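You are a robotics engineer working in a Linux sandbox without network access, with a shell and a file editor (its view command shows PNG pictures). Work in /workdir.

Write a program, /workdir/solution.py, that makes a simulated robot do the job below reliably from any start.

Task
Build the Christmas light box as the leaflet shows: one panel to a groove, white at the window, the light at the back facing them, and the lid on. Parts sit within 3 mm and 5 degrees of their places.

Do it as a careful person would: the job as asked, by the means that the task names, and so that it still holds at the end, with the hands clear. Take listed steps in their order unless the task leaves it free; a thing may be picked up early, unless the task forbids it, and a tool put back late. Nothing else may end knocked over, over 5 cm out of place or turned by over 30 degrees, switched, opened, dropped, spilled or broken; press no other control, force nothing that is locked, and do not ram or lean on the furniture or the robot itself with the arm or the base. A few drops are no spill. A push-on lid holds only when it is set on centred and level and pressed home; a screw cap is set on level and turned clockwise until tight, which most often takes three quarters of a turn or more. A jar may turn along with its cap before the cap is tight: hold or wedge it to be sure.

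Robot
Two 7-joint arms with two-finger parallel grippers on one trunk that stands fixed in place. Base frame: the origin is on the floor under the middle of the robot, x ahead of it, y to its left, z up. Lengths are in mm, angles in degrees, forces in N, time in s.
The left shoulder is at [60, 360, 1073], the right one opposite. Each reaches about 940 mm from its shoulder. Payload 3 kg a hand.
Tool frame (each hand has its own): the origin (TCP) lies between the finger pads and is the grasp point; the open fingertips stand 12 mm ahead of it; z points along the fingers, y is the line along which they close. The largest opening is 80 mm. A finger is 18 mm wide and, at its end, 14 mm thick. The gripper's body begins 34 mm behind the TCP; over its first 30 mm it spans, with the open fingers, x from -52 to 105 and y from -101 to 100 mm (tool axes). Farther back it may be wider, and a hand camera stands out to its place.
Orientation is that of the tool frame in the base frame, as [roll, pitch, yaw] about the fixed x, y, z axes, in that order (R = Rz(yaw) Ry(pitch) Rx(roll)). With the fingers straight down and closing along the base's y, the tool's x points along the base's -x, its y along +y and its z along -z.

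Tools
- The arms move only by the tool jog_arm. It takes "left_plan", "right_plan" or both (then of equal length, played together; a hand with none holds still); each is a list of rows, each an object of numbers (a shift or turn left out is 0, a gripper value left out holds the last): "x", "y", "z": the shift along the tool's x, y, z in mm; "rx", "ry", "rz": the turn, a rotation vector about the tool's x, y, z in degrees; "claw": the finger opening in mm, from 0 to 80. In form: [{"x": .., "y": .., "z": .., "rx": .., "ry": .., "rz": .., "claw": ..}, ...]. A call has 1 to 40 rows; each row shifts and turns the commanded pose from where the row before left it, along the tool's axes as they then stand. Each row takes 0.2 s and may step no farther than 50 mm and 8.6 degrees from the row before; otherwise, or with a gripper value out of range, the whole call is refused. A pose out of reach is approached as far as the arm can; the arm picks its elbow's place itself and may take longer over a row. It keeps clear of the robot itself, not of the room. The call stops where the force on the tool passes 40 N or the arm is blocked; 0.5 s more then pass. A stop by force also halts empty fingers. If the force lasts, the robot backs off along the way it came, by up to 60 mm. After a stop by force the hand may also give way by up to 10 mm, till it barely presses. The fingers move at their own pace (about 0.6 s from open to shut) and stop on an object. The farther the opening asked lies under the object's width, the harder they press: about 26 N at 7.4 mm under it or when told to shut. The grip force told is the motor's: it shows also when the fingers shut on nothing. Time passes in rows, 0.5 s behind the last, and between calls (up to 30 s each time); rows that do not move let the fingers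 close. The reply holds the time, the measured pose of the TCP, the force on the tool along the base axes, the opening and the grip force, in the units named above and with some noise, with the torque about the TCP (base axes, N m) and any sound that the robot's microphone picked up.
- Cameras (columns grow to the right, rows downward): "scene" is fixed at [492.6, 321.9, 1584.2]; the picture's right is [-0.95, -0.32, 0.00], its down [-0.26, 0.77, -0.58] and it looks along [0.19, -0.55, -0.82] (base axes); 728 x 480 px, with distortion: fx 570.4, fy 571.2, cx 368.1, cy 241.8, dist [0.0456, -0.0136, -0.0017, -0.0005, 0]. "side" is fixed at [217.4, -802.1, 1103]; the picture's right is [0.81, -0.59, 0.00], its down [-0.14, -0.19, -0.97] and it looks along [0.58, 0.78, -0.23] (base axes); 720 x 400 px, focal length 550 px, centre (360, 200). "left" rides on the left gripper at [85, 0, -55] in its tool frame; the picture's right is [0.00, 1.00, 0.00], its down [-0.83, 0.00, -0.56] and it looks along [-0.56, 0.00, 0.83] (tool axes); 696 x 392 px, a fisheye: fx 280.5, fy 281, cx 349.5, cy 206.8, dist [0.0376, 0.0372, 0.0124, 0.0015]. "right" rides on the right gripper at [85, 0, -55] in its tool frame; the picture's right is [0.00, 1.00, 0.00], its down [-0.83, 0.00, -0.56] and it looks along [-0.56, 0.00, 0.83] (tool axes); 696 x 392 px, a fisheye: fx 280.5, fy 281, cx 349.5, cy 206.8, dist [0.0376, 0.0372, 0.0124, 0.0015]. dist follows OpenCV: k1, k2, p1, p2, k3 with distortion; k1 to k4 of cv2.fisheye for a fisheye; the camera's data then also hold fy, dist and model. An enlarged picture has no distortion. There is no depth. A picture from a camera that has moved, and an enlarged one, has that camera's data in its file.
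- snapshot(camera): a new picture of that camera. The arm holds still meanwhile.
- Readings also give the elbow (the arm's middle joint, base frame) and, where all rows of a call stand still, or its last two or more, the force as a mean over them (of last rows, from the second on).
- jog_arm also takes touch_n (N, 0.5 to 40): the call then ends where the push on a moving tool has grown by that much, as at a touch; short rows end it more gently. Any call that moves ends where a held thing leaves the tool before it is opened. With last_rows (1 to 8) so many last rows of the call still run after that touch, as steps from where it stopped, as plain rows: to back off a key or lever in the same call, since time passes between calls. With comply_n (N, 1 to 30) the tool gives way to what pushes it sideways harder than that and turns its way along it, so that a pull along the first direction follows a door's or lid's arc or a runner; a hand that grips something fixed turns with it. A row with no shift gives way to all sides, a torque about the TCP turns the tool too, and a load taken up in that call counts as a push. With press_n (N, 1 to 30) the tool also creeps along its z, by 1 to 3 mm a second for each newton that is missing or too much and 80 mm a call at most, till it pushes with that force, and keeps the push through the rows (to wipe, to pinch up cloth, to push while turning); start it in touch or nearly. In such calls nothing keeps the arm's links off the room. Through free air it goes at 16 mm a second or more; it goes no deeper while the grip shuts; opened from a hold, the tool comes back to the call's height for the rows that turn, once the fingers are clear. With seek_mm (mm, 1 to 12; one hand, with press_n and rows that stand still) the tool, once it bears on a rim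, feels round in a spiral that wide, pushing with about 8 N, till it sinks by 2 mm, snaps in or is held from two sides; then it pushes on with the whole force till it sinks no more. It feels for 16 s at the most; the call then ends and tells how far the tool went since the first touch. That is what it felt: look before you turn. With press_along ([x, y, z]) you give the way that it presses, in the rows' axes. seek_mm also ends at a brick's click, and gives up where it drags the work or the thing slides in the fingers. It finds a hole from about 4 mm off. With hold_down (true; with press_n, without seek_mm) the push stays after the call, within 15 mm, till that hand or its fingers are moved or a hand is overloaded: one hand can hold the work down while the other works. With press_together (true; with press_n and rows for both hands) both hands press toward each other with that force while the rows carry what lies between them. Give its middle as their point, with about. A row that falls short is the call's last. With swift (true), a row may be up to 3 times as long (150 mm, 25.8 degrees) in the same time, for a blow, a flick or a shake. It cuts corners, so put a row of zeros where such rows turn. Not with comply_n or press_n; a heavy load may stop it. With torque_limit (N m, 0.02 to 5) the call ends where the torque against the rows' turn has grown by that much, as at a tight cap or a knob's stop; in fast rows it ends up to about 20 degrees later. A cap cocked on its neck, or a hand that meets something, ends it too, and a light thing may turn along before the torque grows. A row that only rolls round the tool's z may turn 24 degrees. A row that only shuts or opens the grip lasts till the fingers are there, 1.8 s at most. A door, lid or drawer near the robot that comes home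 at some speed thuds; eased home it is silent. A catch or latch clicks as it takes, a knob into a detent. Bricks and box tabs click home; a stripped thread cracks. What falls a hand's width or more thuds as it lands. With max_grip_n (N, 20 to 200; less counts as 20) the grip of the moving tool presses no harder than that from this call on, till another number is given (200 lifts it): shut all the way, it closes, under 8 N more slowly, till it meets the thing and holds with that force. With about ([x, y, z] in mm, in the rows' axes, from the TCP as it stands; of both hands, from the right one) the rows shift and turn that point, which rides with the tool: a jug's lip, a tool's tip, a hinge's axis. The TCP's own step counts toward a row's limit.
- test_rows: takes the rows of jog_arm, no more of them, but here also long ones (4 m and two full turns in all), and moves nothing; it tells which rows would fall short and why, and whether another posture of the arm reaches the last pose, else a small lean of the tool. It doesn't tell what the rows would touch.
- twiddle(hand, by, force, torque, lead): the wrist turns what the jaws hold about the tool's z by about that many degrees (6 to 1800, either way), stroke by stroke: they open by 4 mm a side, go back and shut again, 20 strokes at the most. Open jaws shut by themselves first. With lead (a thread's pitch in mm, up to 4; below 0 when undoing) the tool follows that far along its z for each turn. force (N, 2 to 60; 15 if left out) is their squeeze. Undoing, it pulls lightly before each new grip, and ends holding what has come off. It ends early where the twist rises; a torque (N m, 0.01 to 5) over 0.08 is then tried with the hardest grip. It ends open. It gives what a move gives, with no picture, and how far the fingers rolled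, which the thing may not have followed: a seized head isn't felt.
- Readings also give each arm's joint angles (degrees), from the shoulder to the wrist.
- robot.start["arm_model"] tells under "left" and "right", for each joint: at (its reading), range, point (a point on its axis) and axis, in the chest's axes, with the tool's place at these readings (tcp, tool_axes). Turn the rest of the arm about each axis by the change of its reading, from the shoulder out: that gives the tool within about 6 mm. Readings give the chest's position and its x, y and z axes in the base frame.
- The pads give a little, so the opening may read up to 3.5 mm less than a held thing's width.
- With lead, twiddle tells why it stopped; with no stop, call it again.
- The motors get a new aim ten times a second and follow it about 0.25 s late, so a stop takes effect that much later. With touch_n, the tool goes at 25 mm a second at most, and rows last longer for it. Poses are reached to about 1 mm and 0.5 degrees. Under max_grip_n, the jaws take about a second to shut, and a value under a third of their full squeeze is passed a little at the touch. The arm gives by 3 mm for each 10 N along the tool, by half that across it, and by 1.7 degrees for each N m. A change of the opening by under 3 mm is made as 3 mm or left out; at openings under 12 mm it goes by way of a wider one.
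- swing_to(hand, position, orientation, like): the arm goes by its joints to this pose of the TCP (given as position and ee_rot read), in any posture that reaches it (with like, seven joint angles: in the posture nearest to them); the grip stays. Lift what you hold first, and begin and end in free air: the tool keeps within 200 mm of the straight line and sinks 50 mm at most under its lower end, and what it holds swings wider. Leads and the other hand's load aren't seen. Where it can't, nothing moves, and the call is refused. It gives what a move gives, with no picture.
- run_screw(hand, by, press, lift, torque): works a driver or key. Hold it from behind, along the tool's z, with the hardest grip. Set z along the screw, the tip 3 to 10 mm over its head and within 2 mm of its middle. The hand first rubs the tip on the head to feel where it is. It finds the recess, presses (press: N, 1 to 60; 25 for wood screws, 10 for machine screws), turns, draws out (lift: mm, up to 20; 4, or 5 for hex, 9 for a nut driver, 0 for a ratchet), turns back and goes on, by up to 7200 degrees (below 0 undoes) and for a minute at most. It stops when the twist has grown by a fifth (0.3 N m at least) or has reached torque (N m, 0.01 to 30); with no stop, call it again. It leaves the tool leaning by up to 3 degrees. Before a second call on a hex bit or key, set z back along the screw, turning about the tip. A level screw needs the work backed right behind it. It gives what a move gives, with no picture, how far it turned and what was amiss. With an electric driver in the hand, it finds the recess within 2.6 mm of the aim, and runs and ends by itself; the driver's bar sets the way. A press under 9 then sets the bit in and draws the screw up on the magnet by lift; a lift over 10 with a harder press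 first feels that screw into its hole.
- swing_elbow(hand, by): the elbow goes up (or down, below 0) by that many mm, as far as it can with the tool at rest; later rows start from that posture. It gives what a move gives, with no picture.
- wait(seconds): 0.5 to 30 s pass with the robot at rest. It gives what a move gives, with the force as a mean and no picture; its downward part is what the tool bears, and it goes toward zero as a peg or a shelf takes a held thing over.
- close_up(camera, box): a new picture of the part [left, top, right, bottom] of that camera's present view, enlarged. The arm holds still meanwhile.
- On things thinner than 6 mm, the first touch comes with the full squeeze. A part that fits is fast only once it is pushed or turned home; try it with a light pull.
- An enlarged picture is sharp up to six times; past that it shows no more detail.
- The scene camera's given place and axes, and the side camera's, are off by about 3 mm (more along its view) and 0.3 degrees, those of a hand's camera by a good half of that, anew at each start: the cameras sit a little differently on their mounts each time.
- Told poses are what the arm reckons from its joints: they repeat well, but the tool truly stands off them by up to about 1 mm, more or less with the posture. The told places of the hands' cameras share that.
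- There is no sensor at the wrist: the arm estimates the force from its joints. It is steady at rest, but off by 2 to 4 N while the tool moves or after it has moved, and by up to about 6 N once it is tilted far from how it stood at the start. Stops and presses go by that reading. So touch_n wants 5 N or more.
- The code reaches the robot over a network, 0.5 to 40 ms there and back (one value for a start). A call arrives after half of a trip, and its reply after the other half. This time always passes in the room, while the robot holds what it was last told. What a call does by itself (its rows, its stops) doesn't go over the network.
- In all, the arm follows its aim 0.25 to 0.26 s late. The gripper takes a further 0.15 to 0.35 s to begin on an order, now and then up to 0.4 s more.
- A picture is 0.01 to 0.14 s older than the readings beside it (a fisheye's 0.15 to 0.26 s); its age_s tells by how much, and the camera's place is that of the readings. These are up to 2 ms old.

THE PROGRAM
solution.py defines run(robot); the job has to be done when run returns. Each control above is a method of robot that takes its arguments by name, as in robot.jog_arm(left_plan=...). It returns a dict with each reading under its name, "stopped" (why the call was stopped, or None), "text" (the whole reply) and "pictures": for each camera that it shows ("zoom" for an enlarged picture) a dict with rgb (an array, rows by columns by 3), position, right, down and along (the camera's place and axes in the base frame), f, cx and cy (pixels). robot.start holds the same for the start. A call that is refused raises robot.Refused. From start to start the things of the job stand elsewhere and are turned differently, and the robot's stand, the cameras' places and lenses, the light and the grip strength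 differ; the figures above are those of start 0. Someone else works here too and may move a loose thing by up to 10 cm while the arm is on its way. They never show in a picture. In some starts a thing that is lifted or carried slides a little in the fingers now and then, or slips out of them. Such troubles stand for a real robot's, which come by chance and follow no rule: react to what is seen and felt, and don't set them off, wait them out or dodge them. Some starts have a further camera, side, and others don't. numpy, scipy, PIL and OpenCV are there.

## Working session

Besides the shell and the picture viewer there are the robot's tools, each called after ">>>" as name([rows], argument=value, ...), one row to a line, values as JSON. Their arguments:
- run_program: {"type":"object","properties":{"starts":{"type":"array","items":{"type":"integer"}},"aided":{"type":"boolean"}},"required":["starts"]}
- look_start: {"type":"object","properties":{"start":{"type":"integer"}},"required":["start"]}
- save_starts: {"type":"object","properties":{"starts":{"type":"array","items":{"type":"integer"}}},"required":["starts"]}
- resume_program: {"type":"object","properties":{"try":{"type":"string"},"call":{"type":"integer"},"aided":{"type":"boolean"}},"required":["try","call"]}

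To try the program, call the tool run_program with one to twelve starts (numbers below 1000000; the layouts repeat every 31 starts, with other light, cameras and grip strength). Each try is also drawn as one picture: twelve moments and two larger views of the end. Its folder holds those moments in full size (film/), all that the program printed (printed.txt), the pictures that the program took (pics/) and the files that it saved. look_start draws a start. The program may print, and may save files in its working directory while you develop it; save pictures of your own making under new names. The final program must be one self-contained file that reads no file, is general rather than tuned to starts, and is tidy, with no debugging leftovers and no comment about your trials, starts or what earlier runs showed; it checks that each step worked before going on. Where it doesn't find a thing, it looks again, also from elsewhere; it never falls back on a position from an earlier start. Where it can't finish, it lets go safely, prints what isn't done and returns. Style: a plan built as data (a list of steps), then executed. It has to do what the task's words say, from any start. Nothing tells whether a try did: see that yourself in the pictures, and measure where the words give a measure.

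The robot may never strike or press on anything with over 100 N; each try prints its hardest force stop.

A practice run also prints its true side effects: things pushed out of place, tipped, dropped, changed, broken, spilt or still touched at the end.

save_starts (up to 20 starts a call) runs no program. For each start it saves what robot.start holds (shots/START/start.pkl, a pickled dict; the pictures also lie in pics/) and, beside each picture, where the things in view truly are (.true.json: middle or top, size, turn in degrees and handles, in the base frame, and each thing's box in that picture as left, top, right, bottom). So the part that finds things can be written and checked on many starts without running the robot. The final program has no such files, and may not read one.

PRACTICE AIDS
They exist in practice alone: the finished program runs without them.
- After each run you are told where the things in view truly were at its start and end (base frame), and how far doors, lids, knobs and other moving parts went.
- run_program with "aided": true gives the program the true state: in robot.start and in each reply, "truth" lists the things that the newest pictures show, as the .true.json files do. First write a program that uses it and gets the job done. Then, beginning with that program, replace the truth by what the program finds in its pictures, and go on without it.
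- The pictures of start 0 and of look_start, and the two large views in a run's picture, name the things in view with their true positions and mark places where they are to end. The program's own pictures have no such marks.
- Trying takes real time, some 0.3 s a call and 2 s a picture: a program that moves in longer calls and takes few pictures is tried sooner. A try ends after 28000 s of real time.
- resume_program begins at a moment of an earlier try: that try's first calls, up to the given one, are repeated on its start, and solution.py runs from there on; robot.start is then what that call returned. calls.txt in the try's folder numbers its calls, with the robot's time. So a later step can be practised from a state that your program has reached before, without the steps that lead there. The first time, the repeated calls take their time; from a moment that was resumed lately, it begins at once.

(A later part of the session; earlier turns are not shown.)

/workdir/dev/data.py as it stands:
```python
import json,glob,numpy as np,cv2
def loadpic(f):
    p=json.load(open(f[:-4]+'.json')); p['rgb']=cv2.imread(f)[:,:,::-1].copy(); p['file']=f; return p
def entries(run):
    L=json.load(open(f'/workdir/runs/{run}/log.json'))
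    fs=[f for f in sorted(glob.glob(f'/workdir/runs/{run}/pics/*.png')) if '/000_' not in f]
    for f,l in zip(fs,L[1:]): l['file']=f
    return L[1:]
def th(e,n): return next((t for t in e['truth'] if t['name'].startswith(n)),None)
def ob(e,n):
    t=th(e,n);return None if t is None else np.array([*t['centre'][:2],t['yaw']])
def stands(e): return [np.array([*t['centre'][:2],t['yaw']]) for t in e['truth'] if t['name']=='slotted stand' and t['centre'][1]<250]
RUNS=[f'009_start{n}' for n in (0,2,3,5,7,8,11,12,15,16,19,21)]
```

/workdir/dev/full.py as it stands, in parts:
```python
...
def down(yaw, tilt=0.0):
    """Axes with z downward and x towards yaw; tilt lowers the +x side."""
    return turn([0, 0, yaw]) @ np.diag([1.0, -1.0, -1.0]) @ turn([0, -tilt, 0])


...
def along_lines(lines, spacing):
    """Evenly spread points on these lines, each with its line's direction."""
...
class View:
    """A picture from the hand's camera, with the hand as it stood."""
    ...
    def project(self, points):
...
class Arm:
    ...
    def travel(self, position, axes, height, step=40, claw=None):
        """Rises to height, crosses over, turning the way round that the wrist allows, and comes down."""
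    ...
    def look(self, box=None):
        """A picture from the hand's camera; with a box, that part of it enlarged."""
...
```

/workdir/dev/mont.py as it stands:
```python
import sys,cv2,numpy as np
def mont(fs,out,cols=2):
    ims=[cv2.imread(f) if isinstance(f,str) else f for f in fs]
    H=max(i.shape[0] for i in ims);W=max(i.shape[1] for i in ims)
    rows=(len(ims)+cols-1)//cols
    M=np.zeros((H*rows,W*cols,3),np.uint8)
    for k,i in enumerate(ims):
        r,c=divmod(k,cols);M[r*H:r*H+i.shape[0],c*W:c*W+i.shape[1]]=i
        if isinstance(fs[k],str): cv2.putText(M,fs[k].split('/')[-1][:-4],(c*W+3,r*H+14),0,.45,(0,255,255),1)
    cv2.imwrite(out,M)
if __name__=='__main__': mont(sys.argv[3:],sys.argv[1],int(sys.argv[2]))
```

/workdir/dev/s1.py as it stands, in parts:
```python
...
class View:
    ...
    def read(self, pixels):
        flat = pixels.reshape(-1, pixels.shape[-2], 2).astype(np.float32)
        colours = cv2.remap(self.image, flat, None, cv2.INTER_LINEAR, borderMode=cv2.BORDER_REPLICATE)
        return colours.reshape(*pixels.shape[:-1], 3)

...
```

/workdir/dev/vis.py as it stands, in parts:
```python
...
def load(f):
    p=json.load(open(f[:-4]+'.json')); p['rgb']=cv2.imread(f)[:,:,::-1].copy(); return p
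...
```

```bash
cd /workdir; cat runs/010_start31/notes.txt | cut -c1-190 | head -50; echo; cut -c1-190 runs/010_start37/notes.txt | head -150
```

```text
  0     0 move the left hand aside
  2     5 find the parts
 14    18 bring the case within reach
 16    25   track case [ 818.  -155.  -130.3] moved [ 0.4 -0.4  0. ] err [-1.  -2.  -0.3] dz 0.6 0.97
 16    25   track case [ 818.  -155.  -130.3] moved [ 0.  0. -0.] err [-1.  -2.  -0.3] dz 0.6 0.97
 16    25 bring the right stand within reach
 16    25 bring the left stand within reach
 16    25   plan left stand (array([-40.,  -5.,   0.]), (0, -99.0, 836, 0, 0, 2.0)) front 534.00
 18    30   track left stand [718.5  42.4 -99.8] moved [2.5 1.3 0.2] err [ 1.5 -0.6  0.2] dz -0.9 0.89
 25    39   track left stand [680.4  36.6 -99.6] moved [4.3 0.5 0.3] err [ 1.4 -0.4  0.4] dz -0.2 0.90
 25    39 put the white snowman panel in
 27    42   track left stand [680.5  36.9 -99.6] moved [0.2 0.3 0. ] err [ 1.5 -0.1  0.4] dz -0.3 0.76
 33    51   held white foot rel [-1.1 -1.7  6.4] [-0.4  1.6  0.1] 0.9281971 err [-3.  -1.4  6.1] tilt 3.1/5
 33    51   track case [ 819.7 -154.2 -130.2] moved [1.7 0.7 0.1] err [ 0.7 -1.2 -0.2] dz 0.4 0.94
 35    52   held white foot rel [-1.1 -1.6  6.2] [-0.4  1.6  0.1] 0.9285057 err [-3.5 -2.1  6.1] tilt 4.2/6
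 35    52   track case [ 819.6 -154.3 -130.2] moved [-0.1 -0.1 -0. ] err [ 0.6 -1.3 -0.2] dz 0.2 0.92
 36    55 STOP stopped in row 9 (right hand): the force on the tool changed by as much as was asked; the commanded pose now l [776.8, -132.3, 926.1] [-0.2, 1.2, -0.5] 1.90
 36    55 SETBACK the panel caught on the case
 52    79   held white foot rel [-0.9 -1.6  8.9] [-0.5  2.9  0.2] 0.938988 err [-4.4 -1.5  8.3] tilt 3.3/6
 52    79   track case [ 819.6 -154.5 -130.2] moved [2.2 0.2 0.1] err [ 0.6 -1.5 -0.2] dz 0.5 0.95
 54    80   held white foot rel [-1.2 -1.7  8.7] [-0.5  3.1  0.1] 0.93825626 err [-4.9 -1.5  8.3] tilt 4.2/7
 54    80   track case [ 819.6 -154.7 -130.2] moved [-0.  -0.2  0. ] err [ 0.6 -1.7 -0.2] dz 0.0 0.93
 55    84 STOP stopped in row 10 (right hand): the force on the tool changed by as much as was asked; the commanded pose now  [775.1, -134.3, 926.6] [-0.2, 0.7, 0.5] 1.90
 55    84 SETBACK the panel caught on the case
 71   108   held white foot rel [-0.1 -1.8  5.4] [-0.4  1.9  0.1] 0.91026115 err [-2.7 -2.1  6.1] tilt 5.6/7
 71   108   track case [ 820.  -154.4 -130.2] moved [2.6 0.4 0.1] err [ 1.  -1.4 -0.2] dz 0.6 0.93
 73   109   held white foot rel [-0.9 -1.6  8.6] [-0.5  3.3  0.1] 0.95681995 err [-4.5 -2.1  8.5] tilt 3.2/6
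 73   109   track case [ 819.6 -153.7 -130.1] moved [-0.3  0.7  0. ] err [ 0.6 -0.7 -0.1] dz -0.6 0.92
 75   111   held white foot rel [ 0.2 -1.5  5.1] [-0.4  2.2  0.1] 0.9274204 err [-3.1 -1.1  5.6] tilt 5.6/7
 75   111   track case [ 819.6 -154.4 -130.2] moved [ 0.  -0.8 -0. ] err [ 0.6 -1.4 -0.2] dz 0.3 0.93
 77   112   held white foot rel [ 0.1 -1.8  5.1] [-0.4  2.4  0.1] 0.9394337 err [-2.5 -1.8  5.5] tilt 4.4/6
 77   112   track case [ 819.4 -154.1 -130.2] moved [-0.2  0.3  0. ] err [ 0.4 -1.1 -0.2] dz 0.3 0.93
 78   116 STOP stopped in row 12 (right hand): the force on the tool changed by as much as was asked; the commanded pose now  [780.3, -127.9, 917.6] [-1.2, -1.1, 2.0] 1.90
 78   116 SETBACK the panel caught on the case
 94   140   held white foot rel [-0.4 -1.9  7.1] [-0.5  2.4  0.1] 0.93503094 err [-3.5 -1.7  7.4] tilt 4.6/7
 94   140   track case [ 815.7 -154.6 -127.5] moved [2.7 0.6 0.1] err [ 0.7 -1.6  0.5] dz 0.2 0.94
 96   141   held white foot rel [-0.2 -1.6  7.1] [-0.5  2.6  0.1] 0.94178647 err [-3.9 -2.1  7.4] tilt 4.4/7
 96   141   track case [ 815.4 -154.8 -127.5] moved [-0.3 -0.2  0. ] err [ 0.4 -1.8  0.5] dz 0.2 0.93
 97   144 STOP stopped in row 8 (right hand): the force on the tool changed by as much as was asked; the commanded pose now l [770.7, -135.2, 926.5] [-1.8, 0.9, -0.3] 1.90
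 97   144 SETBACK the panel caught on the case
 97   144 let go
101   154 STOP stopped in row 23 (right hand): the force on the tool changed by as much as was asked; the commanded pose now  [580.3, 50.6, 841.4] [0.8, 1.0, 0.2] 1.90
102   155 push the right stand back
102   155 push the left stand back
104   159   track left stand [677.7  35.7 -99.6] moved [0.1 0.6 0.1] err [-1.3 -1.3  0.4] dz 0.9 0.70
105   162 SETBACK the hand did not get to its place
108   167 SETBACK the hand did not get to its place
125   193   track left stand [678.3  36.  -99.7] moved [0.9 0.6 0.1] err [-0.7 -1.   0.3] dz 1.1 0.70
126   196 SETBACK the hand did not get to its place
129   201 SETBACK the hand did not get to its place

  0     0 move the left hand aside
  2     4 find the parts
 14    18 bring the case within reach
 16    26   track case [ 799.7 -152.4 -134.1] moved [ 0.5  0.  -0. ] err [-1.3 -1.4 -0.1] dz 1.3 0.98
 16    26   track case [ 799.7 -152.4   45.9] moved [-0.  0.  0.] err [-1.3 -1.4 -0.1] dz 1.2 0.97
 16    26   plan case (array([-50., -10., -20.]), (-61.5, -3, 832, 90, 0, 10)) front 534.00
 16    26   plan lid (array([-35.,   0.,   0.]), (0, 0, 767.0, np.float64(286.8482524864945), 0, 21)) front 534.00
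 18    30   track lid [ 618.  -167.9 -106.9] moved [ 0.9 -0.2 -0.1] err [-1.  -0.9  0.1] dz 0.9 1.00
 25    39   track lid [ 582.  -168.9 -106.9] moved [-0.1 -1.2 -0. ] err [-0.  -0.9  0.1] dz 0.5 1.00
 27    42   track case [ 799.  -151.2   46. ] moved [-0.7  1.2  0.1] err [-2.  -0.2 -0. ] dz 1.4 0.91
 34    52   track case [ 748.2 -164.2   25.5] moved [-1.5 -1.8 -0.4] err [-1.8 -0.2 -0.5] dz 1.8 0.89
 34    52 bring the right stand within reach
 34    52 bring the left stand within reach
 34    52   plan left stand (array([-30., -10.,   0.]), (0, -99.0, 836, 0, 0, 2.0)) front 534.00
 36    57   track left stand [ 712.2   54.2 -104.2] moved [ 2.2  0.  -0.1] err [ 1.2 -1.8 -0.2] dz 0.5 0.89
 43    67   track left stand [ 682.9   44.6 -104.1] moved [3.  0.4 0. ] err [ 0.9 -1.4 -0.1] dz 0.1 0.86
 43    67 put the white snowman panel in
 45    69   track left stand [ 682.8   44.4 -104.1] moved [-0.1 -0.2 -0. ] err [ 0.8 -1.6 -0.1] dz 1.6 0.77
 51    80   held white foot rel [-0.8 -1.8 -1.2] [-0.2 -0.5  0.1] 0.9651237 err [ 0.1 -1.7 -1.3] tilt 5.0/5
 51    80   track case [ 750.3 -162.5   25.5] moved [2.1 1.6 0. ] err [ 0.3  1.5 -0.5] dz 1.3 0.92
 53    81   held white foot rel [-1.3 -1.5 -1.4] [-0.3 -0.5  0.1] 0.95843524 err [-0.5 -1.7 -1.2] tilt 4.3/4
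 53    81   track case [ 750.1 -162.3   25.5] moved [-0.2  0.2  0. ] err [ 0.1  1.7 -0.5] dz 2.1 0.89
 54    84 STOP stopped in row 10 (right hand): the force on the tool changed by as much as was asked; the commanded pose now  [777.5, -201.3, 914.8] [-2.6, 0.9, 0.5] 1.90
 54    84 SETBACK the panel caught on the case
 70   116   held white foot rel [-4.2 -1.8 -1.2] [-0.3 -3.8  0.1] 0.9574514 err [-0.8 -1.8 -0.9] tilt 7.8/8
 70   116   track case [ 752.  -163.6   27.2] moved [ 1.7  3.3 -0. ] err [-0.   1.4  0.2] dz 1.6 0.93
 72   117   held white foot rel [-4.3 -1.7 -0.9] [-0.3 -4.1  0.2] 0.94665575 err [-0.4 -1.4 -1.1] tilt 4.8/4
 72   117   track case [ 752.5 -163.9   27.3] moved [ 0.5 -0.3  0. ] err [0.5 1.1 0.3] dz 1.6 0.89
 74   121   held white in rel [-2.9 -1.3  3.5] [-1.3 -1.4  0.2] 0.93235296 err [ 0.5 -2.1  3.5] tilt 3.0/0
 76   125 see the white snowman panel in its groove
 78   126   track case [ 754.8 -164.3   27.5] moved [ 2.3 -0.5  0.3] err [-0.2  1.7 -0.5] dz 0.9 0.96
 78   126   filling 0.86 true [-1.1  0.5  0. ] tilt 0
 78   126 put the green fir panel in
 80   131   track right stand [ 726.6 -365.   -96.9] moved [1.5 1.  0.1] err [-0.4 -0.   0.1] dz 0.0 0.71
 86   142   held green foot rel [-0.8 -1.9 -0.2] [-0.4 -1.5  0.1] 0.8822708 err [-0.2 -2.  -0.4] tilt 5.8/4
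 86   142   track case [ 754.7 -164.4   27.6] moved [-0.1 -0.   0.1] err [-0.3  1.6 -0.4] dz 1.2 0.90
 88   143   held green foot rel [-1.  -1.8 -0.5] [-0.3 -1.5  0.1] 0.88454217 err [-0.3 -1.6 -0.7] tilt 4.7/3
 88   143   track case [ 754.7 -164.7   27.6] moved [ 0.1 -0.3 -0. ] err [-0.3  1.3 -0.4] dz 1.3 0.90
 90   147   held green in rel [ 0.8 -1.3 -3.1] [-0.8  0.   0.2] 0.83666205 err [ 1.8 -1.6 -3. ] tilt 1.9/1
 92   151 see the green fir panel in its groove
 94   152   track case [ 757.5 -165.    27.6] moved [ 2.7 -0.3 -0. ] err [-0.5  1.  -0.4] dz 2.0 0.95
 94   152   filling 0.83 true [-0.4  0.6  0. ] tilt 0
 94   152 put the red cottage panel in
 96   157   track right stand [ 728.5 -366.3  -97. ] moved [ 1.9 -1.2 -0. ] err [ 1.5 -1.3  0. ] dz 2.0 0.81
102   168   held red c foot rel [-1.9 -1.4 -0.6] [-0.2 -0.4  0.1] 0.98762375 err [-0.6 -1.9 -1.2] tilt 4.6/4
102   168   track case [ 757.6 -164.8   27.6] moved [0.1 0.2 0.1] err [-0.4  1.2 -0.4] dz 1.0 0.90
104   169   held red c foot rel [-0.9 -1.8  1.3] [-0.4 -2.4  0.1] 0.8562681 err [ 0.2 -1.2  1.2] tilt 6.6/4
104   169   track case [ 757.7 -164.8   27.6] moved [ 0. -0.  0.] err [-0.3  1.2 -0.4] dz 0.5 0.89
106   171   held red c foot rel [-2.  -1.9 -0. ] [-0.3 -0.4  0.1] 0.990099 err [-1.  -2.1 -0. ] tilt 2.7/2
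106   171   track case [ 757.7 -164.6   27.6] moved [ 0.   0.2 -0. ] err [-0.3  1.4 -0.4] dz 1.0 0.88
108   172   held red c foot rel [-0.8 -1.9  1.4] [-0.4 -2.7  0.1] 0.84433657 err [-0.2 -1.9  0.7] tilt 7.0/4
108   172   track case [ 757.6 -164.1   27.7] moved [-0.1  0.5  0.1] err [-0.4  1.9 -0.3] dz 1.0 0.88
110   174   held red c foot rel [-1.8 -2.  -0.4] [-0.3 -0.5  0.1] 0.9925743 err [-0.1 -2.  -0.7] tilt 2.1/2
110   174   track case [ 756.7 -164.    27.6] moved [-0.9  0.1 -0.1] err [-1.3  2.  -0.4] dz 1.1 0.87
111   175 SETBACK the looks at the panel over its groove do not agree
114   178 SETBACK the hand did not get to its place
117   181 SETBACK the hand did not get to its place
133   212   held red c foot rel [-3.4 -1.9 -0.1] [-0.2 -0.1  0.2] 0.9725686 err [-0.7 -2.1 -0.4] tilt 4.2/4
133   212   track case [ 757.4 -164.3   27.6] moved [ 1.4  3.  -0. ] err [-0.6  1.7 -0.4] dz 1.1 0.91
135   214   held red c foot rel [-2.6 -1.6  1.3] [-0.5 -1.9  0. ] 0.9052369 err [-0.4 -1.8  0.8] tilt 5.9/4
135   214   track case [ 757.5 -164.7   27.6] moved [ 0.1 -0.4  0. ] err [-0.5  1.3 -0.4] dz 1.4 0.88
137   215   held red c foot rel [-2.9 -2.   0.1] [-0.3 -0.7  0.1] 0.98254365 err [-0.  -1.8 -0.9] tilt 3.3/3
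137   215   track case [ 758.  -164.6   27.6] moved [ 0.4  0.1 -0.1] err [-0.   1.4 -0.4] dz 1.6 0.90
139   216   held red c foot rel [-2.  -1.8  1.6] [-0.4 -2.5  0.1] 0.86533666 err [ 0.7 -1.5  1.3] tilt 6.4/4
139   216   track case [ 757.6 -164.2   27.7] moved [-0.4  0.5  0.1] err [-0.4  1.8 -0.3] dz 1.4 0.88
141   218   held red c foot rel [-2.7 -1.7  1.2] [-0.4 -1.7  0.1] 0.915212 err [-0.  -1.6  0. ] tilt 3.7/2
141   218   track case [ 757.7 -164.3   27.6] moved [ 0.1 -0.2 -0.1] err [-0.3  1.7 -0.4] dz 1.6 0.90
143   222   held red c in rel [-2.2 -1.7 -0.9] [-0.4 -0.1  0.1] 0.97159094 err [ 1.4 -1.8 -1.9] tilt 1.4/2
145   225 see the red cottage panel in its groove
147   227   track case [ 760.4 -163.5   27.3] moved [ 2.7  0.8 -0.3] err [0.4 1.5 0.3] dz 1.5 0.96
147   227   filling 0.99 true [0.7 0.6 0. ] tilt 0
147   227 put the gold deer panel in
149   232   track left stand [ 682.4   44.4 -104.1] moved [1.8 0.1 0. ] err [ 0.4 -1.6 -0.1] dz 1.6 0.76
155   243   held gold  foot rel [-1.8 -2.1 -0.4] [-0.3 -0.7  0.1] 0.95555556 err [-1.1 -1.6 -1.1] tilt 5.2/5
155   243   track case [ 760.2 -163.    27.3] moved [-0.2  0.5  0.1] err [0.2 2.  0.3] dz 1.3 0.90
157   244   held gold  foot rel [-2.3 -1.7  0.1] [-0.3 -1.   0.1] 0.97283953 err [-0.8 -2.  -0.4] tilt 5.0/4
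157   244   track case [ 760.2 -163.5   27.4] moved [-0.  -0.5  0. ] err [0.2 1.5 0.4] dz 1.3 0.89
159   248   held gold  in rel [ 0.6 -1.9 -2.2] [-0.2  0.2  0.2] 0.99444443 err [ 2.3 -2.  -2.4] tilt 1.3/1
161   252 see the gold deer panel in its groove
163   253   track case [ 763.6 -161.7   27.7] moved [3.4 1.8 0.3] err [-0.4  2.3 -0.3] dz 1.8 0.95
163   253   filling 0.97 true [0.2 1.1 0. ] tilt 0
163   253 put the teal forest panel in
165   259   track left stand [ 682.8   44.  -104. ] moved [ 0.4 -0.3  0. ] err [ 0.8 -2.  -0. ] dz 1.3 0.79
171   270   held teal  foot rel [-2.8 -1.3 -0.8] [-0.3 -0.6  0.2] 0.9884103 err [-0.2 -1.3 -0.8] tilt 5.0/5
171   270   track case [ 764.  -162.    27.6] moved [ 0.5 -0.3 -0.1] err [ 0.   2.  -0.4] dz 1.4 0.91
173   271   held teal  foot rel [-2.4 -1.9 -0.9] [-0.3 -1.4  0.1] 0.98035675 err [-0.6 -1.6 -1.1] tilt 5.4/4
173   271   track case [ 764.4 -162.5   27.7] moved [ 0.4 -0.5  0.1] err [ 0.4  1.5 -0.3] dz 1.4 0.90
175   273   held teal  foot rel [-2.6 -1.8 -0.3] [-0.3 -1.3  0.1] 0.97642004 err [-0.7 -1.4  0.2] tilt 4.7/4
175   273   track case [ 763.5 -162.2   27.7] moved [-0.9  0.3  0. ] err [-0.5  1.8 -0.3] dz 0.7 0.89
177   276   held teal  in rel [-2.6 -1.7 -1.1] [-0.3 -0.6  0.1] 0.9799913 err [ 0.  -1.9 -1.2] tilt 0.8/1
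179   280 see the teal forest panel in its groove
181   282   track case [ 765.8 -160.4   27.7] moved [ 2.3  1.8 -0. ] err [-0.2  1.6 -0.3] dz 1.1 0.94
181   282   filling 0.87 true [ 0.1 -0.6  0. ] tilt 0
181   282 put the purple mountain panel in
183   287   track right stand [ 728.  -365.4  -96.9] moved [2.7 0.3 0.1] err [ 1.  -0.4  0.1] dz 0.5 0.85
189   298   held purpl foot rel [-2.  -1.6 -0.5] [-0.3 -0.6  0.2] 0.9629383 err [-0.9 -1.3 -0.6] tilt 5.6/5
189   298   track case [ 765.2 -161.7   27.7] moved [-0.6 -1.3  0. ] err [-0.8  0.3 -0.3] dz 1.2 0.90
191   300   held purpl foot rel [-1.9 -2.  -0.3] [-0.2 -0.9  0.2] 0.98555696 err [-0.7 -1.7 -1.4] tilt 4.6/4
191   300   track case [ 766.1 -160.6   27.8] moved [0.9 1.1 0. ] err [ 0.1  1.4 -0.2] dz 1.6 0.90
193   301   held purpl foot rel [-2.  -1.8 -0.4] [-0.3 -0.9  0.2] 0.9499724 err [-0.3 -1.1 -0.9] tilt 4.7/4
193   301   track case [ 766.1 -160.6   27.8] moved [ 0. -0. -0.] err [ 0.1  1.4 -0.2] dz 1.6 0.89
195   305   held purpl in rel [ 0.8 -2.  -2.8] [-0.1  0.3  0.2] 0.99136966 err [ 2.7 -2.4 -2.6] tilt 1.6/1
197   308 see the purple mountain panel in its groove
199   310   track case [ 768.5 -158.8   27.6] moved [ 2.3  1.8 -0.1] err [-0.5  2.2 -0.4] dz 0.8 0.96
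199   310   filling 0.95 true [0.4 0.8 0. ] tilt 0
199   310 put the blue sky panel in
201   315   track left stand [ 682.8   44.2 -104.1] moved [-0.   0.2 -0.1] err [ 0.8 -1.8 -0.1] dz 1.7 0.97
207   326   held blue  foot rel [-2.4 -1.6 -0.8] [-0.3 -0.4  0.2] 0.9563444 err [-0.8 -2.1 -1.2] tilt 4.9/5
207   326   track case [ 768.4 -158.8   27.7] moved [-0.   0.1  0. ] err [-0.6  2.2 -0.3] dz 0.9 0.90
209   328   held blue  foot rel [-2.4 -1.7 -0.7] [-0.3 -0.9  0.1] 0.9486194 err [-0.4 -1.7 -0.5] tilt 5.1/4
209   328   track case [ 768.6 -158.9   27.7] moved [ 0.2 -0.2  0. ] err [-0.4  2.1 -0.3] dz 1.0 0.90
211   332   held blue  in rel [ 0.2 -1.8 -2.8] [-0.2  0.5  0.2] 0.91927934 err [ 2.4 -2.2 -2.8] tilt 1.6/1
213   335 see the blue sky panel in its groove
215   337   track case [ 771.2 -157.1   27.7] moved [ 2.6  1.9 -0. ] err [-0.8  1.9 -0.3] dz 1.2 0.94
215   337   filling 0.94 true [-0.2  0.5  0. ] tilt 0
215   337 put the light panel in
217   342   track right stand [ 728.5 -365.4  -96.9] moved [0.5 0.1 0. ] err [ 1.5 -0.4  0.1] dz 1.1 0.97
223   352   held light foot rel [-0.5 -1.9 -1.1] [-0.2  0.2  0.1] 0.8930694 err [  -6.4  -46.  -116.7] tilt 4.2/0
223   352   track case [ 771.7 -157.3   28.2] moved [ 0.5 -0.2  0.5] err [-0.3  1.7  0.2] dz 0.9 0.87
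225   354   held light foot rel [-0.9 -1.6 -1.6] [-0.2 -0.   0.2] 0.90312034 err [  -6.5  -45.6 -109.2] tilt 4.4/0
225   354   track case [ 771.1 -157.6   27.7] moved [-0.6 -0.4 -0.5] err [-0.9  1.4 -0.3] dz 1.6 0.85
227   357   held light in rel [-1.2 -1.5 -0.8] [-0.1 -0.4  0.2] 0.8926491 err [ -2.1 -44.5 -76.4] tilt 0.5/0
229   361 see the light panel in its groove
231   363   track case [ 771.9 -156.4   27.5] moved [ 0.8  1.2 -0.2] err [-1.1  1.6 -0.5] dz 1.2 0.96
231   363   filling 0.85 true [  0.  -43.4  -2. ] tilt 0
231   363 put the lid on
233   371   track case [ 770.5 -158.1   27.6] moved [-1.5 -1.7  0.1] err [-2.5 -0.1 -0.4] dz 1.5 0.94
235   373   track case [ 770.3 -158.1   27.6] moved [-0.1  0.  -0. ] err [-2.7 -0.1 -0.4] dz 0.5 0.86
237   376   track lid [ 581.7 -168.9 -106.9] moved [ 1.2 -0.1 -0.1] err [-0.3 -0.9  0.1] dz 0.3 1.00
242   383   heldlid moved [ 1.1 -1.6  0.1] dz 1.1 [-0.1 -0.1] 1.00 err [-0.  -1.   0.2]
244   385   heldlid moved [-0.4  0.1 -0. ] dz -0.3 [ 0.  -0.4] 0.99 err [-1.8 -0.6 -0.2]
246   390 STOP stopped in row 14 (right hand): the force on the tool changed by as much as was asked; the commanded pose now  [771.1, -156.2, 854.1] [-3.2, 2.2, 0.2] 21.00
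248   393 see the lid on the case
249   395 SETBACK the hand did not get to its place
266   416   track lid [ 771.3 -158.8   27.4] moved [ 1.  -0.7 -0.2] err [-0.7 -0.8 -0.6] dz 0.7 0.99
266   416 let go
269   419 push the right stand back
269   419 push the left stand back
271   422   track left stand [ 680.7   44.6 -104.2] moved [-0.   0.2 -0.1] err [-1.3 -1.4 -0.2] dz 1.8 1.00
276   431   track left stand [ 706.2   43.3 -104.4] moved [ -6.  -11.   -0.2] err [-1.8 -1.7 -0.4] dz 1.8 0.99
276   431 withdraw the hand
277   435 END
```

```bash
cd /workdir; cat > dev/d2.py <<'E'
import sys,json,glob,time;sys.path.insert(0,'/workdir/dev')
from full import *
from data import loadpic
from mont import mont
np.set_printoptions(precision=1,suppress=True,linewidth=220)
def log(run,tag=None):
    L=json.load(open(f'/workdir/runs/{run}/log.json'))
    for e in L:
        e['file']=(glob.glob(f'/workdir/runs/{run}/pics/{e["call"]:03d}_*.png')+[None])[0];e['run']=run
        for k in('pos','axes','centre','paxes','got','gaxes','pose','table'):
            if k in e: e[k]=np.array(e[k])
    return [e for e in L if tag in(None,e['tag'])]
def view(e): return View(loadpic(e['file']),e['pos'],e['axes'],e['w'])
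def th(e,n): return next((t for t in e['truth'] if t['name'].startswith(n)),None)
def boxpts(c,q,t,sp=3):
    size=np.array([124,t,92.]);C=np.array([(x,y,z) for x in(-.5,.5) for y in(-.5,.5) for z in(-.5,.5)])*size
    L=np.array([(a,b) for i,a in enumerate(C) for b in C[:i] if (a!=b).sum()==1 and ((a[2]<0 and b[2]<0) or (a[0]>0 and b[0]>0))])
    return c+along_lines(L,sp)[0]@q.T
def draw(v,file,items,s=2,crop=None,gain=1.3):
    im=cv2.resize(cv2.imread(file),None,fx=s,fy=s,interpolation=cv2.INTER_CUBIC);im=np.clip(im*gain,0,255).astype(np.uint8)
    for pts,col in items:
        for (x,y) in (v.project(pts)+.5)*s-.5:
            if abs(x)<5000 and abs(y)<5000: cv2.circle(im,(int(x*16),int(y*16)),12,col,-1,cv2.LINE_AA,4)
    return im if crop is None else im[crop[1]*s:crop[3]*s,crop[0]*s:crop[2]*s]
E
cat > dev/t8.py <<'E'
from d2 import *
ims=[]
for run,calls in(('010_start31',[35]),('010_start37',[53,72,88,102,104,157,209,225])):
    for e in log(run,'held'):
        if e['call'] in calls:
            v=view(e);t=10 if e['name']=='light' else 2
            ims.append(draw(v,e['file'],[(boxpts(e['got'],e['gaxes'],t,8),(0,255,0))],2,(298,40,398,696)))
mont(ims,'w/a.png',9)
E
python dev/t8.py; sed -n '108,120p;246,252p' runs/010_start37/calls.txt; sed -n 100,110p runs/010_start31/calls.txt
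```

```text
108 172.1 s close_up
109 173.7 s jog_arm
110 173.7 s close_up
111 175.3 s jog_arm
112 176.0 s jog_arm
113 177.1 s jog_arm
114 178.5 s jog_arm
115 179.2 s jog_arm
116 180.2 s jog_arm
117 181.1 s jog_arm
118 181.8 s jog_arm
119 182.7 s jog_arm
120 189.6 s jog_arm
246 390.1 s jog_arm
247 391.6 s jog_arm
248 393.1 s jog_arm
249 394.7 s jog_arm
250 395.4 s jog_arm
251 396.5 s jog_arm
252 398.0 s jog_arm
100 148.8 s jog_arm
101 154.0 s jog_arm
102 155.1 s jog_arm
103 159.0 s jog_arm
104 159.0 s snapshot
105 161.6 s jog_arm
106 162.3 s jog_arm
107 163.0 s jog_arm
108 166.9 s jog_arm
109 167.6 s jog_arm
110 168.3 s jog_armTraceback (most recent call last):
  File "/workdir/dev/t8.py", line 6, in <module>
    v=view(e);t=10 if e['name']=='light' else 2
  File "/workdir/dev/d2.py", line 13, in view
    def view(e): return View(loadpic(e['file']),e['pos'],e['axes'],e['w'])
                             ~~~~~~~^^^^^^^^^^^
  File "/workdir/dev/data.py", line 3, in loadpic
    p=json.load(open(f[:-4]+'.json')); p['rgb']=cv2.imread(f)[:,:,::-1].copy(); p['file']=f; return p
                     ~^^^^^
TypeError: 'NoneType' object is not subscriptable
```

View /workdir/w/a.png

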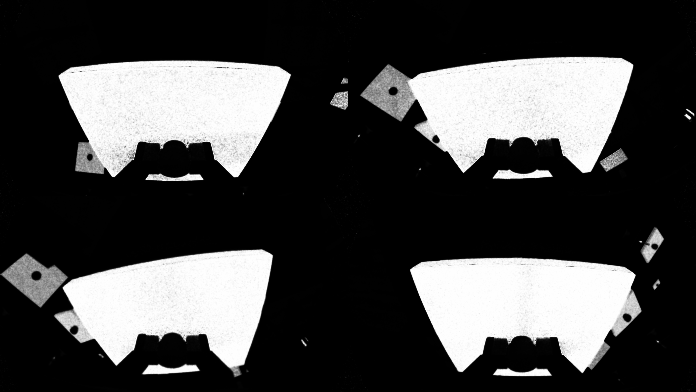

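```bash
cd /workdir; ls runs/010_start37/pics/*.png | xargs -n1 basename | tr '\n' ' '; grep -E "snapshot|close_up" runs/010_start37/calls.txt | cut -d' ' -f1 | tr '\n' ' '
```

```text
000_left.png 000_right.png 000_scene.png 000_side.png 005_right.png 007_right.png 009_right.png 012_right.png 014_right.png 016_right.png 019_right.png 021_right.png 030_right.png 033_right.png 041_right.png 044_right.png 052_right.png 054_right.png 062_zoom.png 064_zoom.png 071_right.png 073_right.png 075_right.png 078_right.png 080_right.png 082_right.png 085_zoom.png 087_zoom.png 089_zoom.png 094_right.png 097_right.png 104_zoom.png 106_zoom.png 108_zoom.png 113_right.png 115_right.png 123_zoom.png 125_zoom.png 127_zoom.png 129_zoom.png 131_zoom.png 144_right.png 146_right.png 148_right.png 150_right.png 152_right.png 155_right.png 158_zoom.png 160_zoom.png 162_zoom.png 164_zoom.png 166_zoom.png 168_zoom.png 173_right.png 175_right.png 182_zoom.png 184_zoom.png 186_zoom.png 191_right.png 193_right.png 200_zoom.png 202_zoom.png 204_zoom.png 206_zoom.png 211_right.png 213_right.png 220_zoom.png 222_zoom.png 224_zoom.png 226_zoom.png 230_right.png 233_right.png 239_zoom.png 241_zoom.png 243_zoom.png 248_right.png 250_right.png 257_zoom.png 259_zoom.png 261_zoom.png 265_right.png 268_right.png 270_right.png 272_right.png 277_right.png 279_right.png 290_right.png 292_right.png 294_right.png 296_right.png 298_right.png 300_right.png 303_right.png 308_right.png 313_right.png 4 6 8 10 12 14 16 18 25 27 34 36 43 45 51 53 58 60 62 64 66 68 70 72 74 78 80 86 88 90 94 96 102 104 106 108 110 121 123 125 127 129 131 133 135 137 139 141 143 147 149 155 157 159 163 165 171 173 175 177 181 183 189 191 193 195 199 201 207 209 211 215 217 223 225 227 231 233 235 237 242 244 254 256 258 260 262 264 266 271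 276 
```

```bash
cd /workdir; python - <<'E'
s=open('dev/d2.py').read()
s=s.replace('''    for e in L:
        e['file']=(glob.glob(f'/workdir/runs/{run}/pics/{e["call"]:03d}_*.png')+[None])[0];e['run']=run''','''    fs=[f for f in sorted(glob.glob(f'/workdir/runs/{run}/pics/*.png'),key=lambda f:int(f.split('/')[-1].split('_')[0])) if '/000_' not in f]
    calls=[e['call'] for e in L if e['tag']=='look']
    if len(fs)!=len(calls): print('picture count',run,len(fs),len(calls))
    F=dict(zip(calls,fs))
    for e in L:
        e['file']=F.get(e['call']);e['run']=run''')
open('dev/d2.py','w').write(s)
E
python dev/t8.py; cat runs/010_start37/pics/062_zoom.json | head -c 600
```

```text
{"position": [859.7, -161.2, 974.7], "right": [0.4298, -0.9029, -0.004], "down": [-0.5946, -0.2863, 0.7514], "along": [-0.6796, -0.3206, -0.6599], "f": 360.0, "cx": 351.3, "cy": 372.1, "age_s": 0.179}
```

View /workdir/w/a.png

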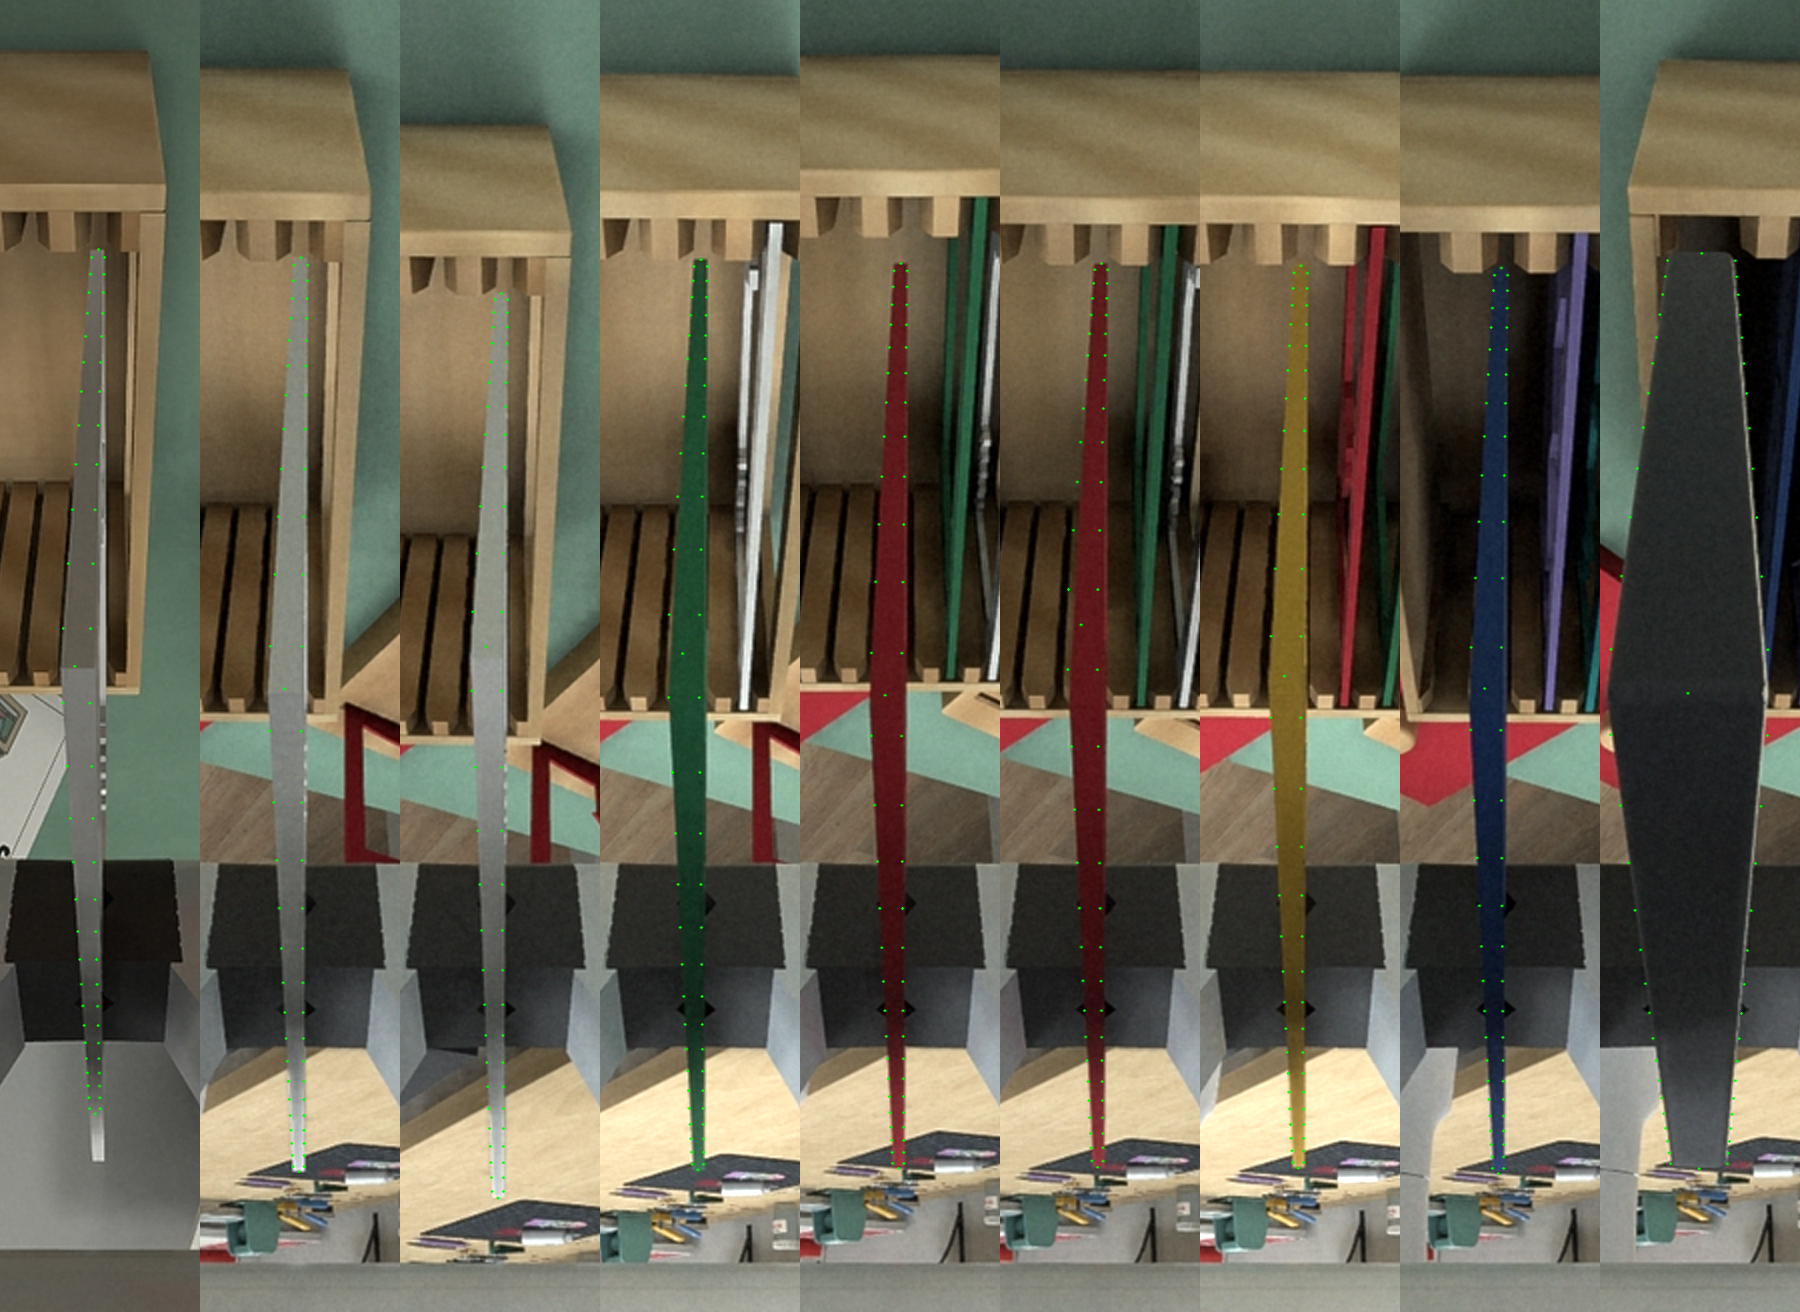

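```bash
cd /workdir; for r in 004_start1 006_start1 007_start1 007_start17 008_start7 008_start17; do echo == $r; grep -E "rel|LOST|^[a-z].* [0-9]+ [0-9]+ [0-9]+$" runs/$r/printed.txt | sed -E 's/ at \[[^]]*\]//; s/  +/ /g' | cut -c1-75 | head -36 | paste - - ; done | head -110
```

```text
== 004_start1
== 006_start1
== 007_start1
== 007_start17
LOST	
== 008_start7
white 0 0 2	 grip 11.9 rel [-0.36 -0.62 43.1 ] tilt 1 w 1.2 32.8
 lift 13.4 rel [-0.51 -0.4 42.4 ] tilt 0 w 1.2 33.1	 carry 16.1 rel [ 0.13 0.47 42.57] tilt 4 w 1.2 33.6
 enter 19.3 rel [-0.33 -0.12 43.2 ] tilt 0 w 1.2 33.2	 down 20.6 rel [-0.4 -0.12 43.1 ] tilt 0 w 1.2 33.7
green 25 10 2	 grip 26.8 rel [-16.94 -1.12 47.42] tilt 1 w 1.5 33.5
 lift 28.4 rel [-16.81 -0.28 47.4 ] tilt 0 w 1.2 33.5	 carry 30.4 rel [-15.21 0.33 49.35] tilt 2 w 1.2 32.8
 enter 33.6 rel [-15.37 0. 48.85] tilt 2 w 1.2 33.0	 down 34.9 rel [-15.74 0.31 48.51] tilt 1 w 1.2 33.2
red cottage 0 0 9	 grip 41.3 rel [-0.17 -1.1 37.5 ] tilt 1 w 2.1 32.8
 lift 42.8 rel [-0.1 0.07 37.3 ] tilt 0 w 2.1 32.9	 carry 45.3 rel [-0.01 -0.13 37.6 ] tilt 4 w 2.1 32.7
 enter 48.5 rel [ 0.17 -0.2 37.9 ] tilt 0 w 2.1 32.7	 down 49.8 rel [ 0.27 0.06 37.4 ] tilt 0 w 2.1 33.5
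teal 25 10 2	 grip 55.8 rel [-17.86 -0.55 47.52] tilt 1 w 1.2 32.9
 lift 57.4 rel [-14.61 0.3 53.86] tilt 3 w 1.2 32.9	 carry 60.0 rel [-13.06 0.45 55. ] tilt 2 w 1.2 32.8
 enter 61.9 rel [-13.01 0.24 55.66] tilt 2 w 1.2 33.2	
== 008_start17
white 0 0 2	 grip 10.9 rel [ 0.07 -1.16 43.41] tilt 1 w 1.5 34.0
 lift 12.5 rel [-0.12 -0.19 43.3 ] tilt 0 w 1.5 33.7	 carry 14.6 rel [-0.85 -0.05 42.95] tilt 4 w 1.5 34.0
 enter 17.7 rel [-0.49 0.39 43.3 ] tilt 0 w 1.5 33.6	 down 19.1 rel [-0.11 -0.05 42.8 ] tilt 0 w 1.5 33.6
green 25 10 2	 grip 25.1 rel [-17.67 -0.47 47.75] tilt 1 w 1.5 33.9
 lift 26.6 rel [-17.13 -0.46 47.35] tilt 0 w 1.5 34.2	 carry 28.7 rel [-17.76 0.09 47.56] tilt 4 w 1.5 34.4
 enter 31.6 rel [-17.28 -0.43 47.34] tilt 0 w 1.5 34.2	 down 33.0 rel [-17.44 -0.02 47.47] tilt 0 w 1.5 33.6
red cottage 0 0 9	 grip 38.8 rel [ 0.9 -0.55 36.31] tilt 1 w 1.9 33.9
 lift 40.4 rel [ 0.9 -0.42 36.41] tilt 0 w 1.9 34.0	 carry 42.9 rel [ 0.73 -0.42 36.33] tilt 4 w 1.9 33.7
 enter 46.0 rel [ 0.58 0.11 36.1 ] tilt 0 w 1.9 33.8	 down 47.4 rel [ 0.64 -0.09 36.1 ] tilt 0 w 1.9 34.0
gold deer 0 0 2	 grip 53.4 rel [ 0.24 -0.59 44.4 ] tilt 1 w 1.5 34.0
 lift 54.9 rel [-0.22 -0.18 44.4 ] tilt 1 w 1.5 33.9	 carry 57.0 rel [ 0.1 -0.24 44.5 ] tilt 4 w 1.5 34.0
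 enter 60.1 rel [-0.04 0.08 44.4 ] tilt 0 w 1.5 33.9	 down 61.5 rel [ 0.05 0. 43.8 ] tilt 0 w 1.5 33.8
teal 25 10 2	 grip 67.4 rel [-16.93 -0.75 47.93] tilt 1 w 1.5 33.6
 lift 68.9 rel [-17.21 -0.19 47.87] tilt 0 w 1.5 34.4	 carry 71.0 rel [-16.89 0.12 47.55] tilt 4 w 1.5 33.7
 enter 74.0 rel [-16.55 -0.17 48.08] tilt 0 w 1.5 33.7	 down 75.3 rel [-17.3 -0.67 47.39] tilt 0 w 1.5 33.8
purple 0 0 9	 grip 81.5 rel [ 0.98 -1.09 36.1 ] tilt 1 w 1.9 34.1
 lift 83.0 rel [ 1.07 0.18 36.6 ] tilt 0 w 1.9 33.8	 carry 85.5 rel [ 1.19 0.03 36.7 ] tilt 4 w 1.9 34.5
 enter 88.7 rel [ 0.89 0.2 36.4 ] tilt 0 w 1.9 34.1	 down 90.0 rel [ 1.09 0.19 36.29] tilt 0 w 1.9 34.1
```

```bash
cd /workdir; cat dev/full.py > solution.py; cat >> solution.py <<'E'


def run(robot):
    A=Arm(robot,'right')
    A.travel(np.array([640.,-330,1000]),down(-125+0,10),960,step=30)
    for cam in('side','scene'):
        p=robot.snapshot(camera=cam)['pictures'][cam]
        M=np.array([p['right'],p['down'],p['along']]);c=M@(A.position+[0,0,-37]-p['position']);u=c[:2]/c[2]*p['f']+[p['cx'],p['cy']];h=85/c[2]*p['f']
        robot.close_up(camera=cam,box=[int(u[0]-h),int(u[1]-h),int(u[0]+h),int(u[1]+h)])
    A.look([318,10,378,120]);A.look([318,130,378,240]);A.look([318,280,378,390])
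E
```

```text
(no output)
```

>>> resume_program(try="010_start37", call=101, aided=true)

```text
start 37: the program ran to its end; ended at 173 s after 8 calls; force stops 0; side effects: lbox cottage is still touched; picture: runs/011_start37/film.png
truly, at the start (base frame, mm): light box case middle [801.0, -151.0, 789.0], turned 46.0 degrees; white snowman panel middle [613.0, 80.0, 793.0], turned -104.0 degrees; green fir panel middle [758.0, -368.0, 793.0], turned -97.0 degrees; red cottage panel middle [627.0, -353.0, 793.0], turned -97.0 degrees; gold deer panel middle [741.0, 48.0, 793.0], turned -104.0 degrees; teal forest panel middle [677.0, 64.0, 793.0], turned -104.0 degrees; purple mountain panel middle [692.0, -360.0, 793.0], turned -97.0 degrees; blue sky panel middle [805.0, 32.0, 793.0], turned -104.0 degrees; light panel middle [826.0, -376.0, 793.0], turned -97.0 degrees; red light box lid middle [619.0, -167.0, 757.0], turned 73.0 degrees; slotted stand middle [711.0, 56.0, 750.0], turned -104.0 degrees; tiny present middle [610.0, 230.0, 754.0], turned -90.0 degrees; model lamp post middle [675.0, 230.0, 775.0], turned -90.0 degrees; gold tree middle [745.0, 230.0, 777.0], turned -90.0 degrees; battery tea light middle [610.0, 300.0, 760.0], turned -90.0 degrees; snowman figure middle [680.0, 305.0, 770.0], turned -90.0 degrees
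truly, at the end (base frame, mm): light box case middle [758.0, -166.0, 789.0], turned 28.0 degrees; white snowman panel middle [779.0, -206.0, 791.0], turned 28.0 degrees; green fir panel middle [773.0, -195.0, 791.0], turned 28.0 degrees; red cottage panel middle [641.0, -330.0, 963.0], turned -125.0 degrees; gold deer panel middle [710.0, 39.0, 793.0], turned -104.0 degrees; teal forest panel middle [647.0, 54.0, 793.0], turned -104.0 degrees; purple mountain panel middle [692.0, -360.0, 793.0], turned -97.0 degrees; blue sky panel middle [774.0, 23.0, 793.0], turned -104.0 degrees; light panel middle [826.0, -376.0, 793.0], turned -97.0 degrees; red light box lid middle [582.0, -168.0, 757.0], turned 73.0 degrees; slotted stand middle [727.0, -365.0, 750.0], turned -97.0 degrees; light box leaflet middle [1009.0, -152.0, 873.0], turned -92.0 degrees; low wall middle [707.0, 675.0, 774.0], turned -90.0 degrees
```

```bash
cd /workdir; ls runs/011_start37/pics | tail -16; python dev/mont.py w/a.png 3 $(ls runs/011_start37/pics/*zoom.png | tail -5)
```

```text
125_side.json
125_side.png
126_zoom.json
126_zoom.png
127_scene.json
127_scene.png
128_zoom.json
128_zoom.png
129_zoom.json
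129_zoom.png
130_zoom.json
130_zoom.png
131_zoom.json
131_zoom.png
```

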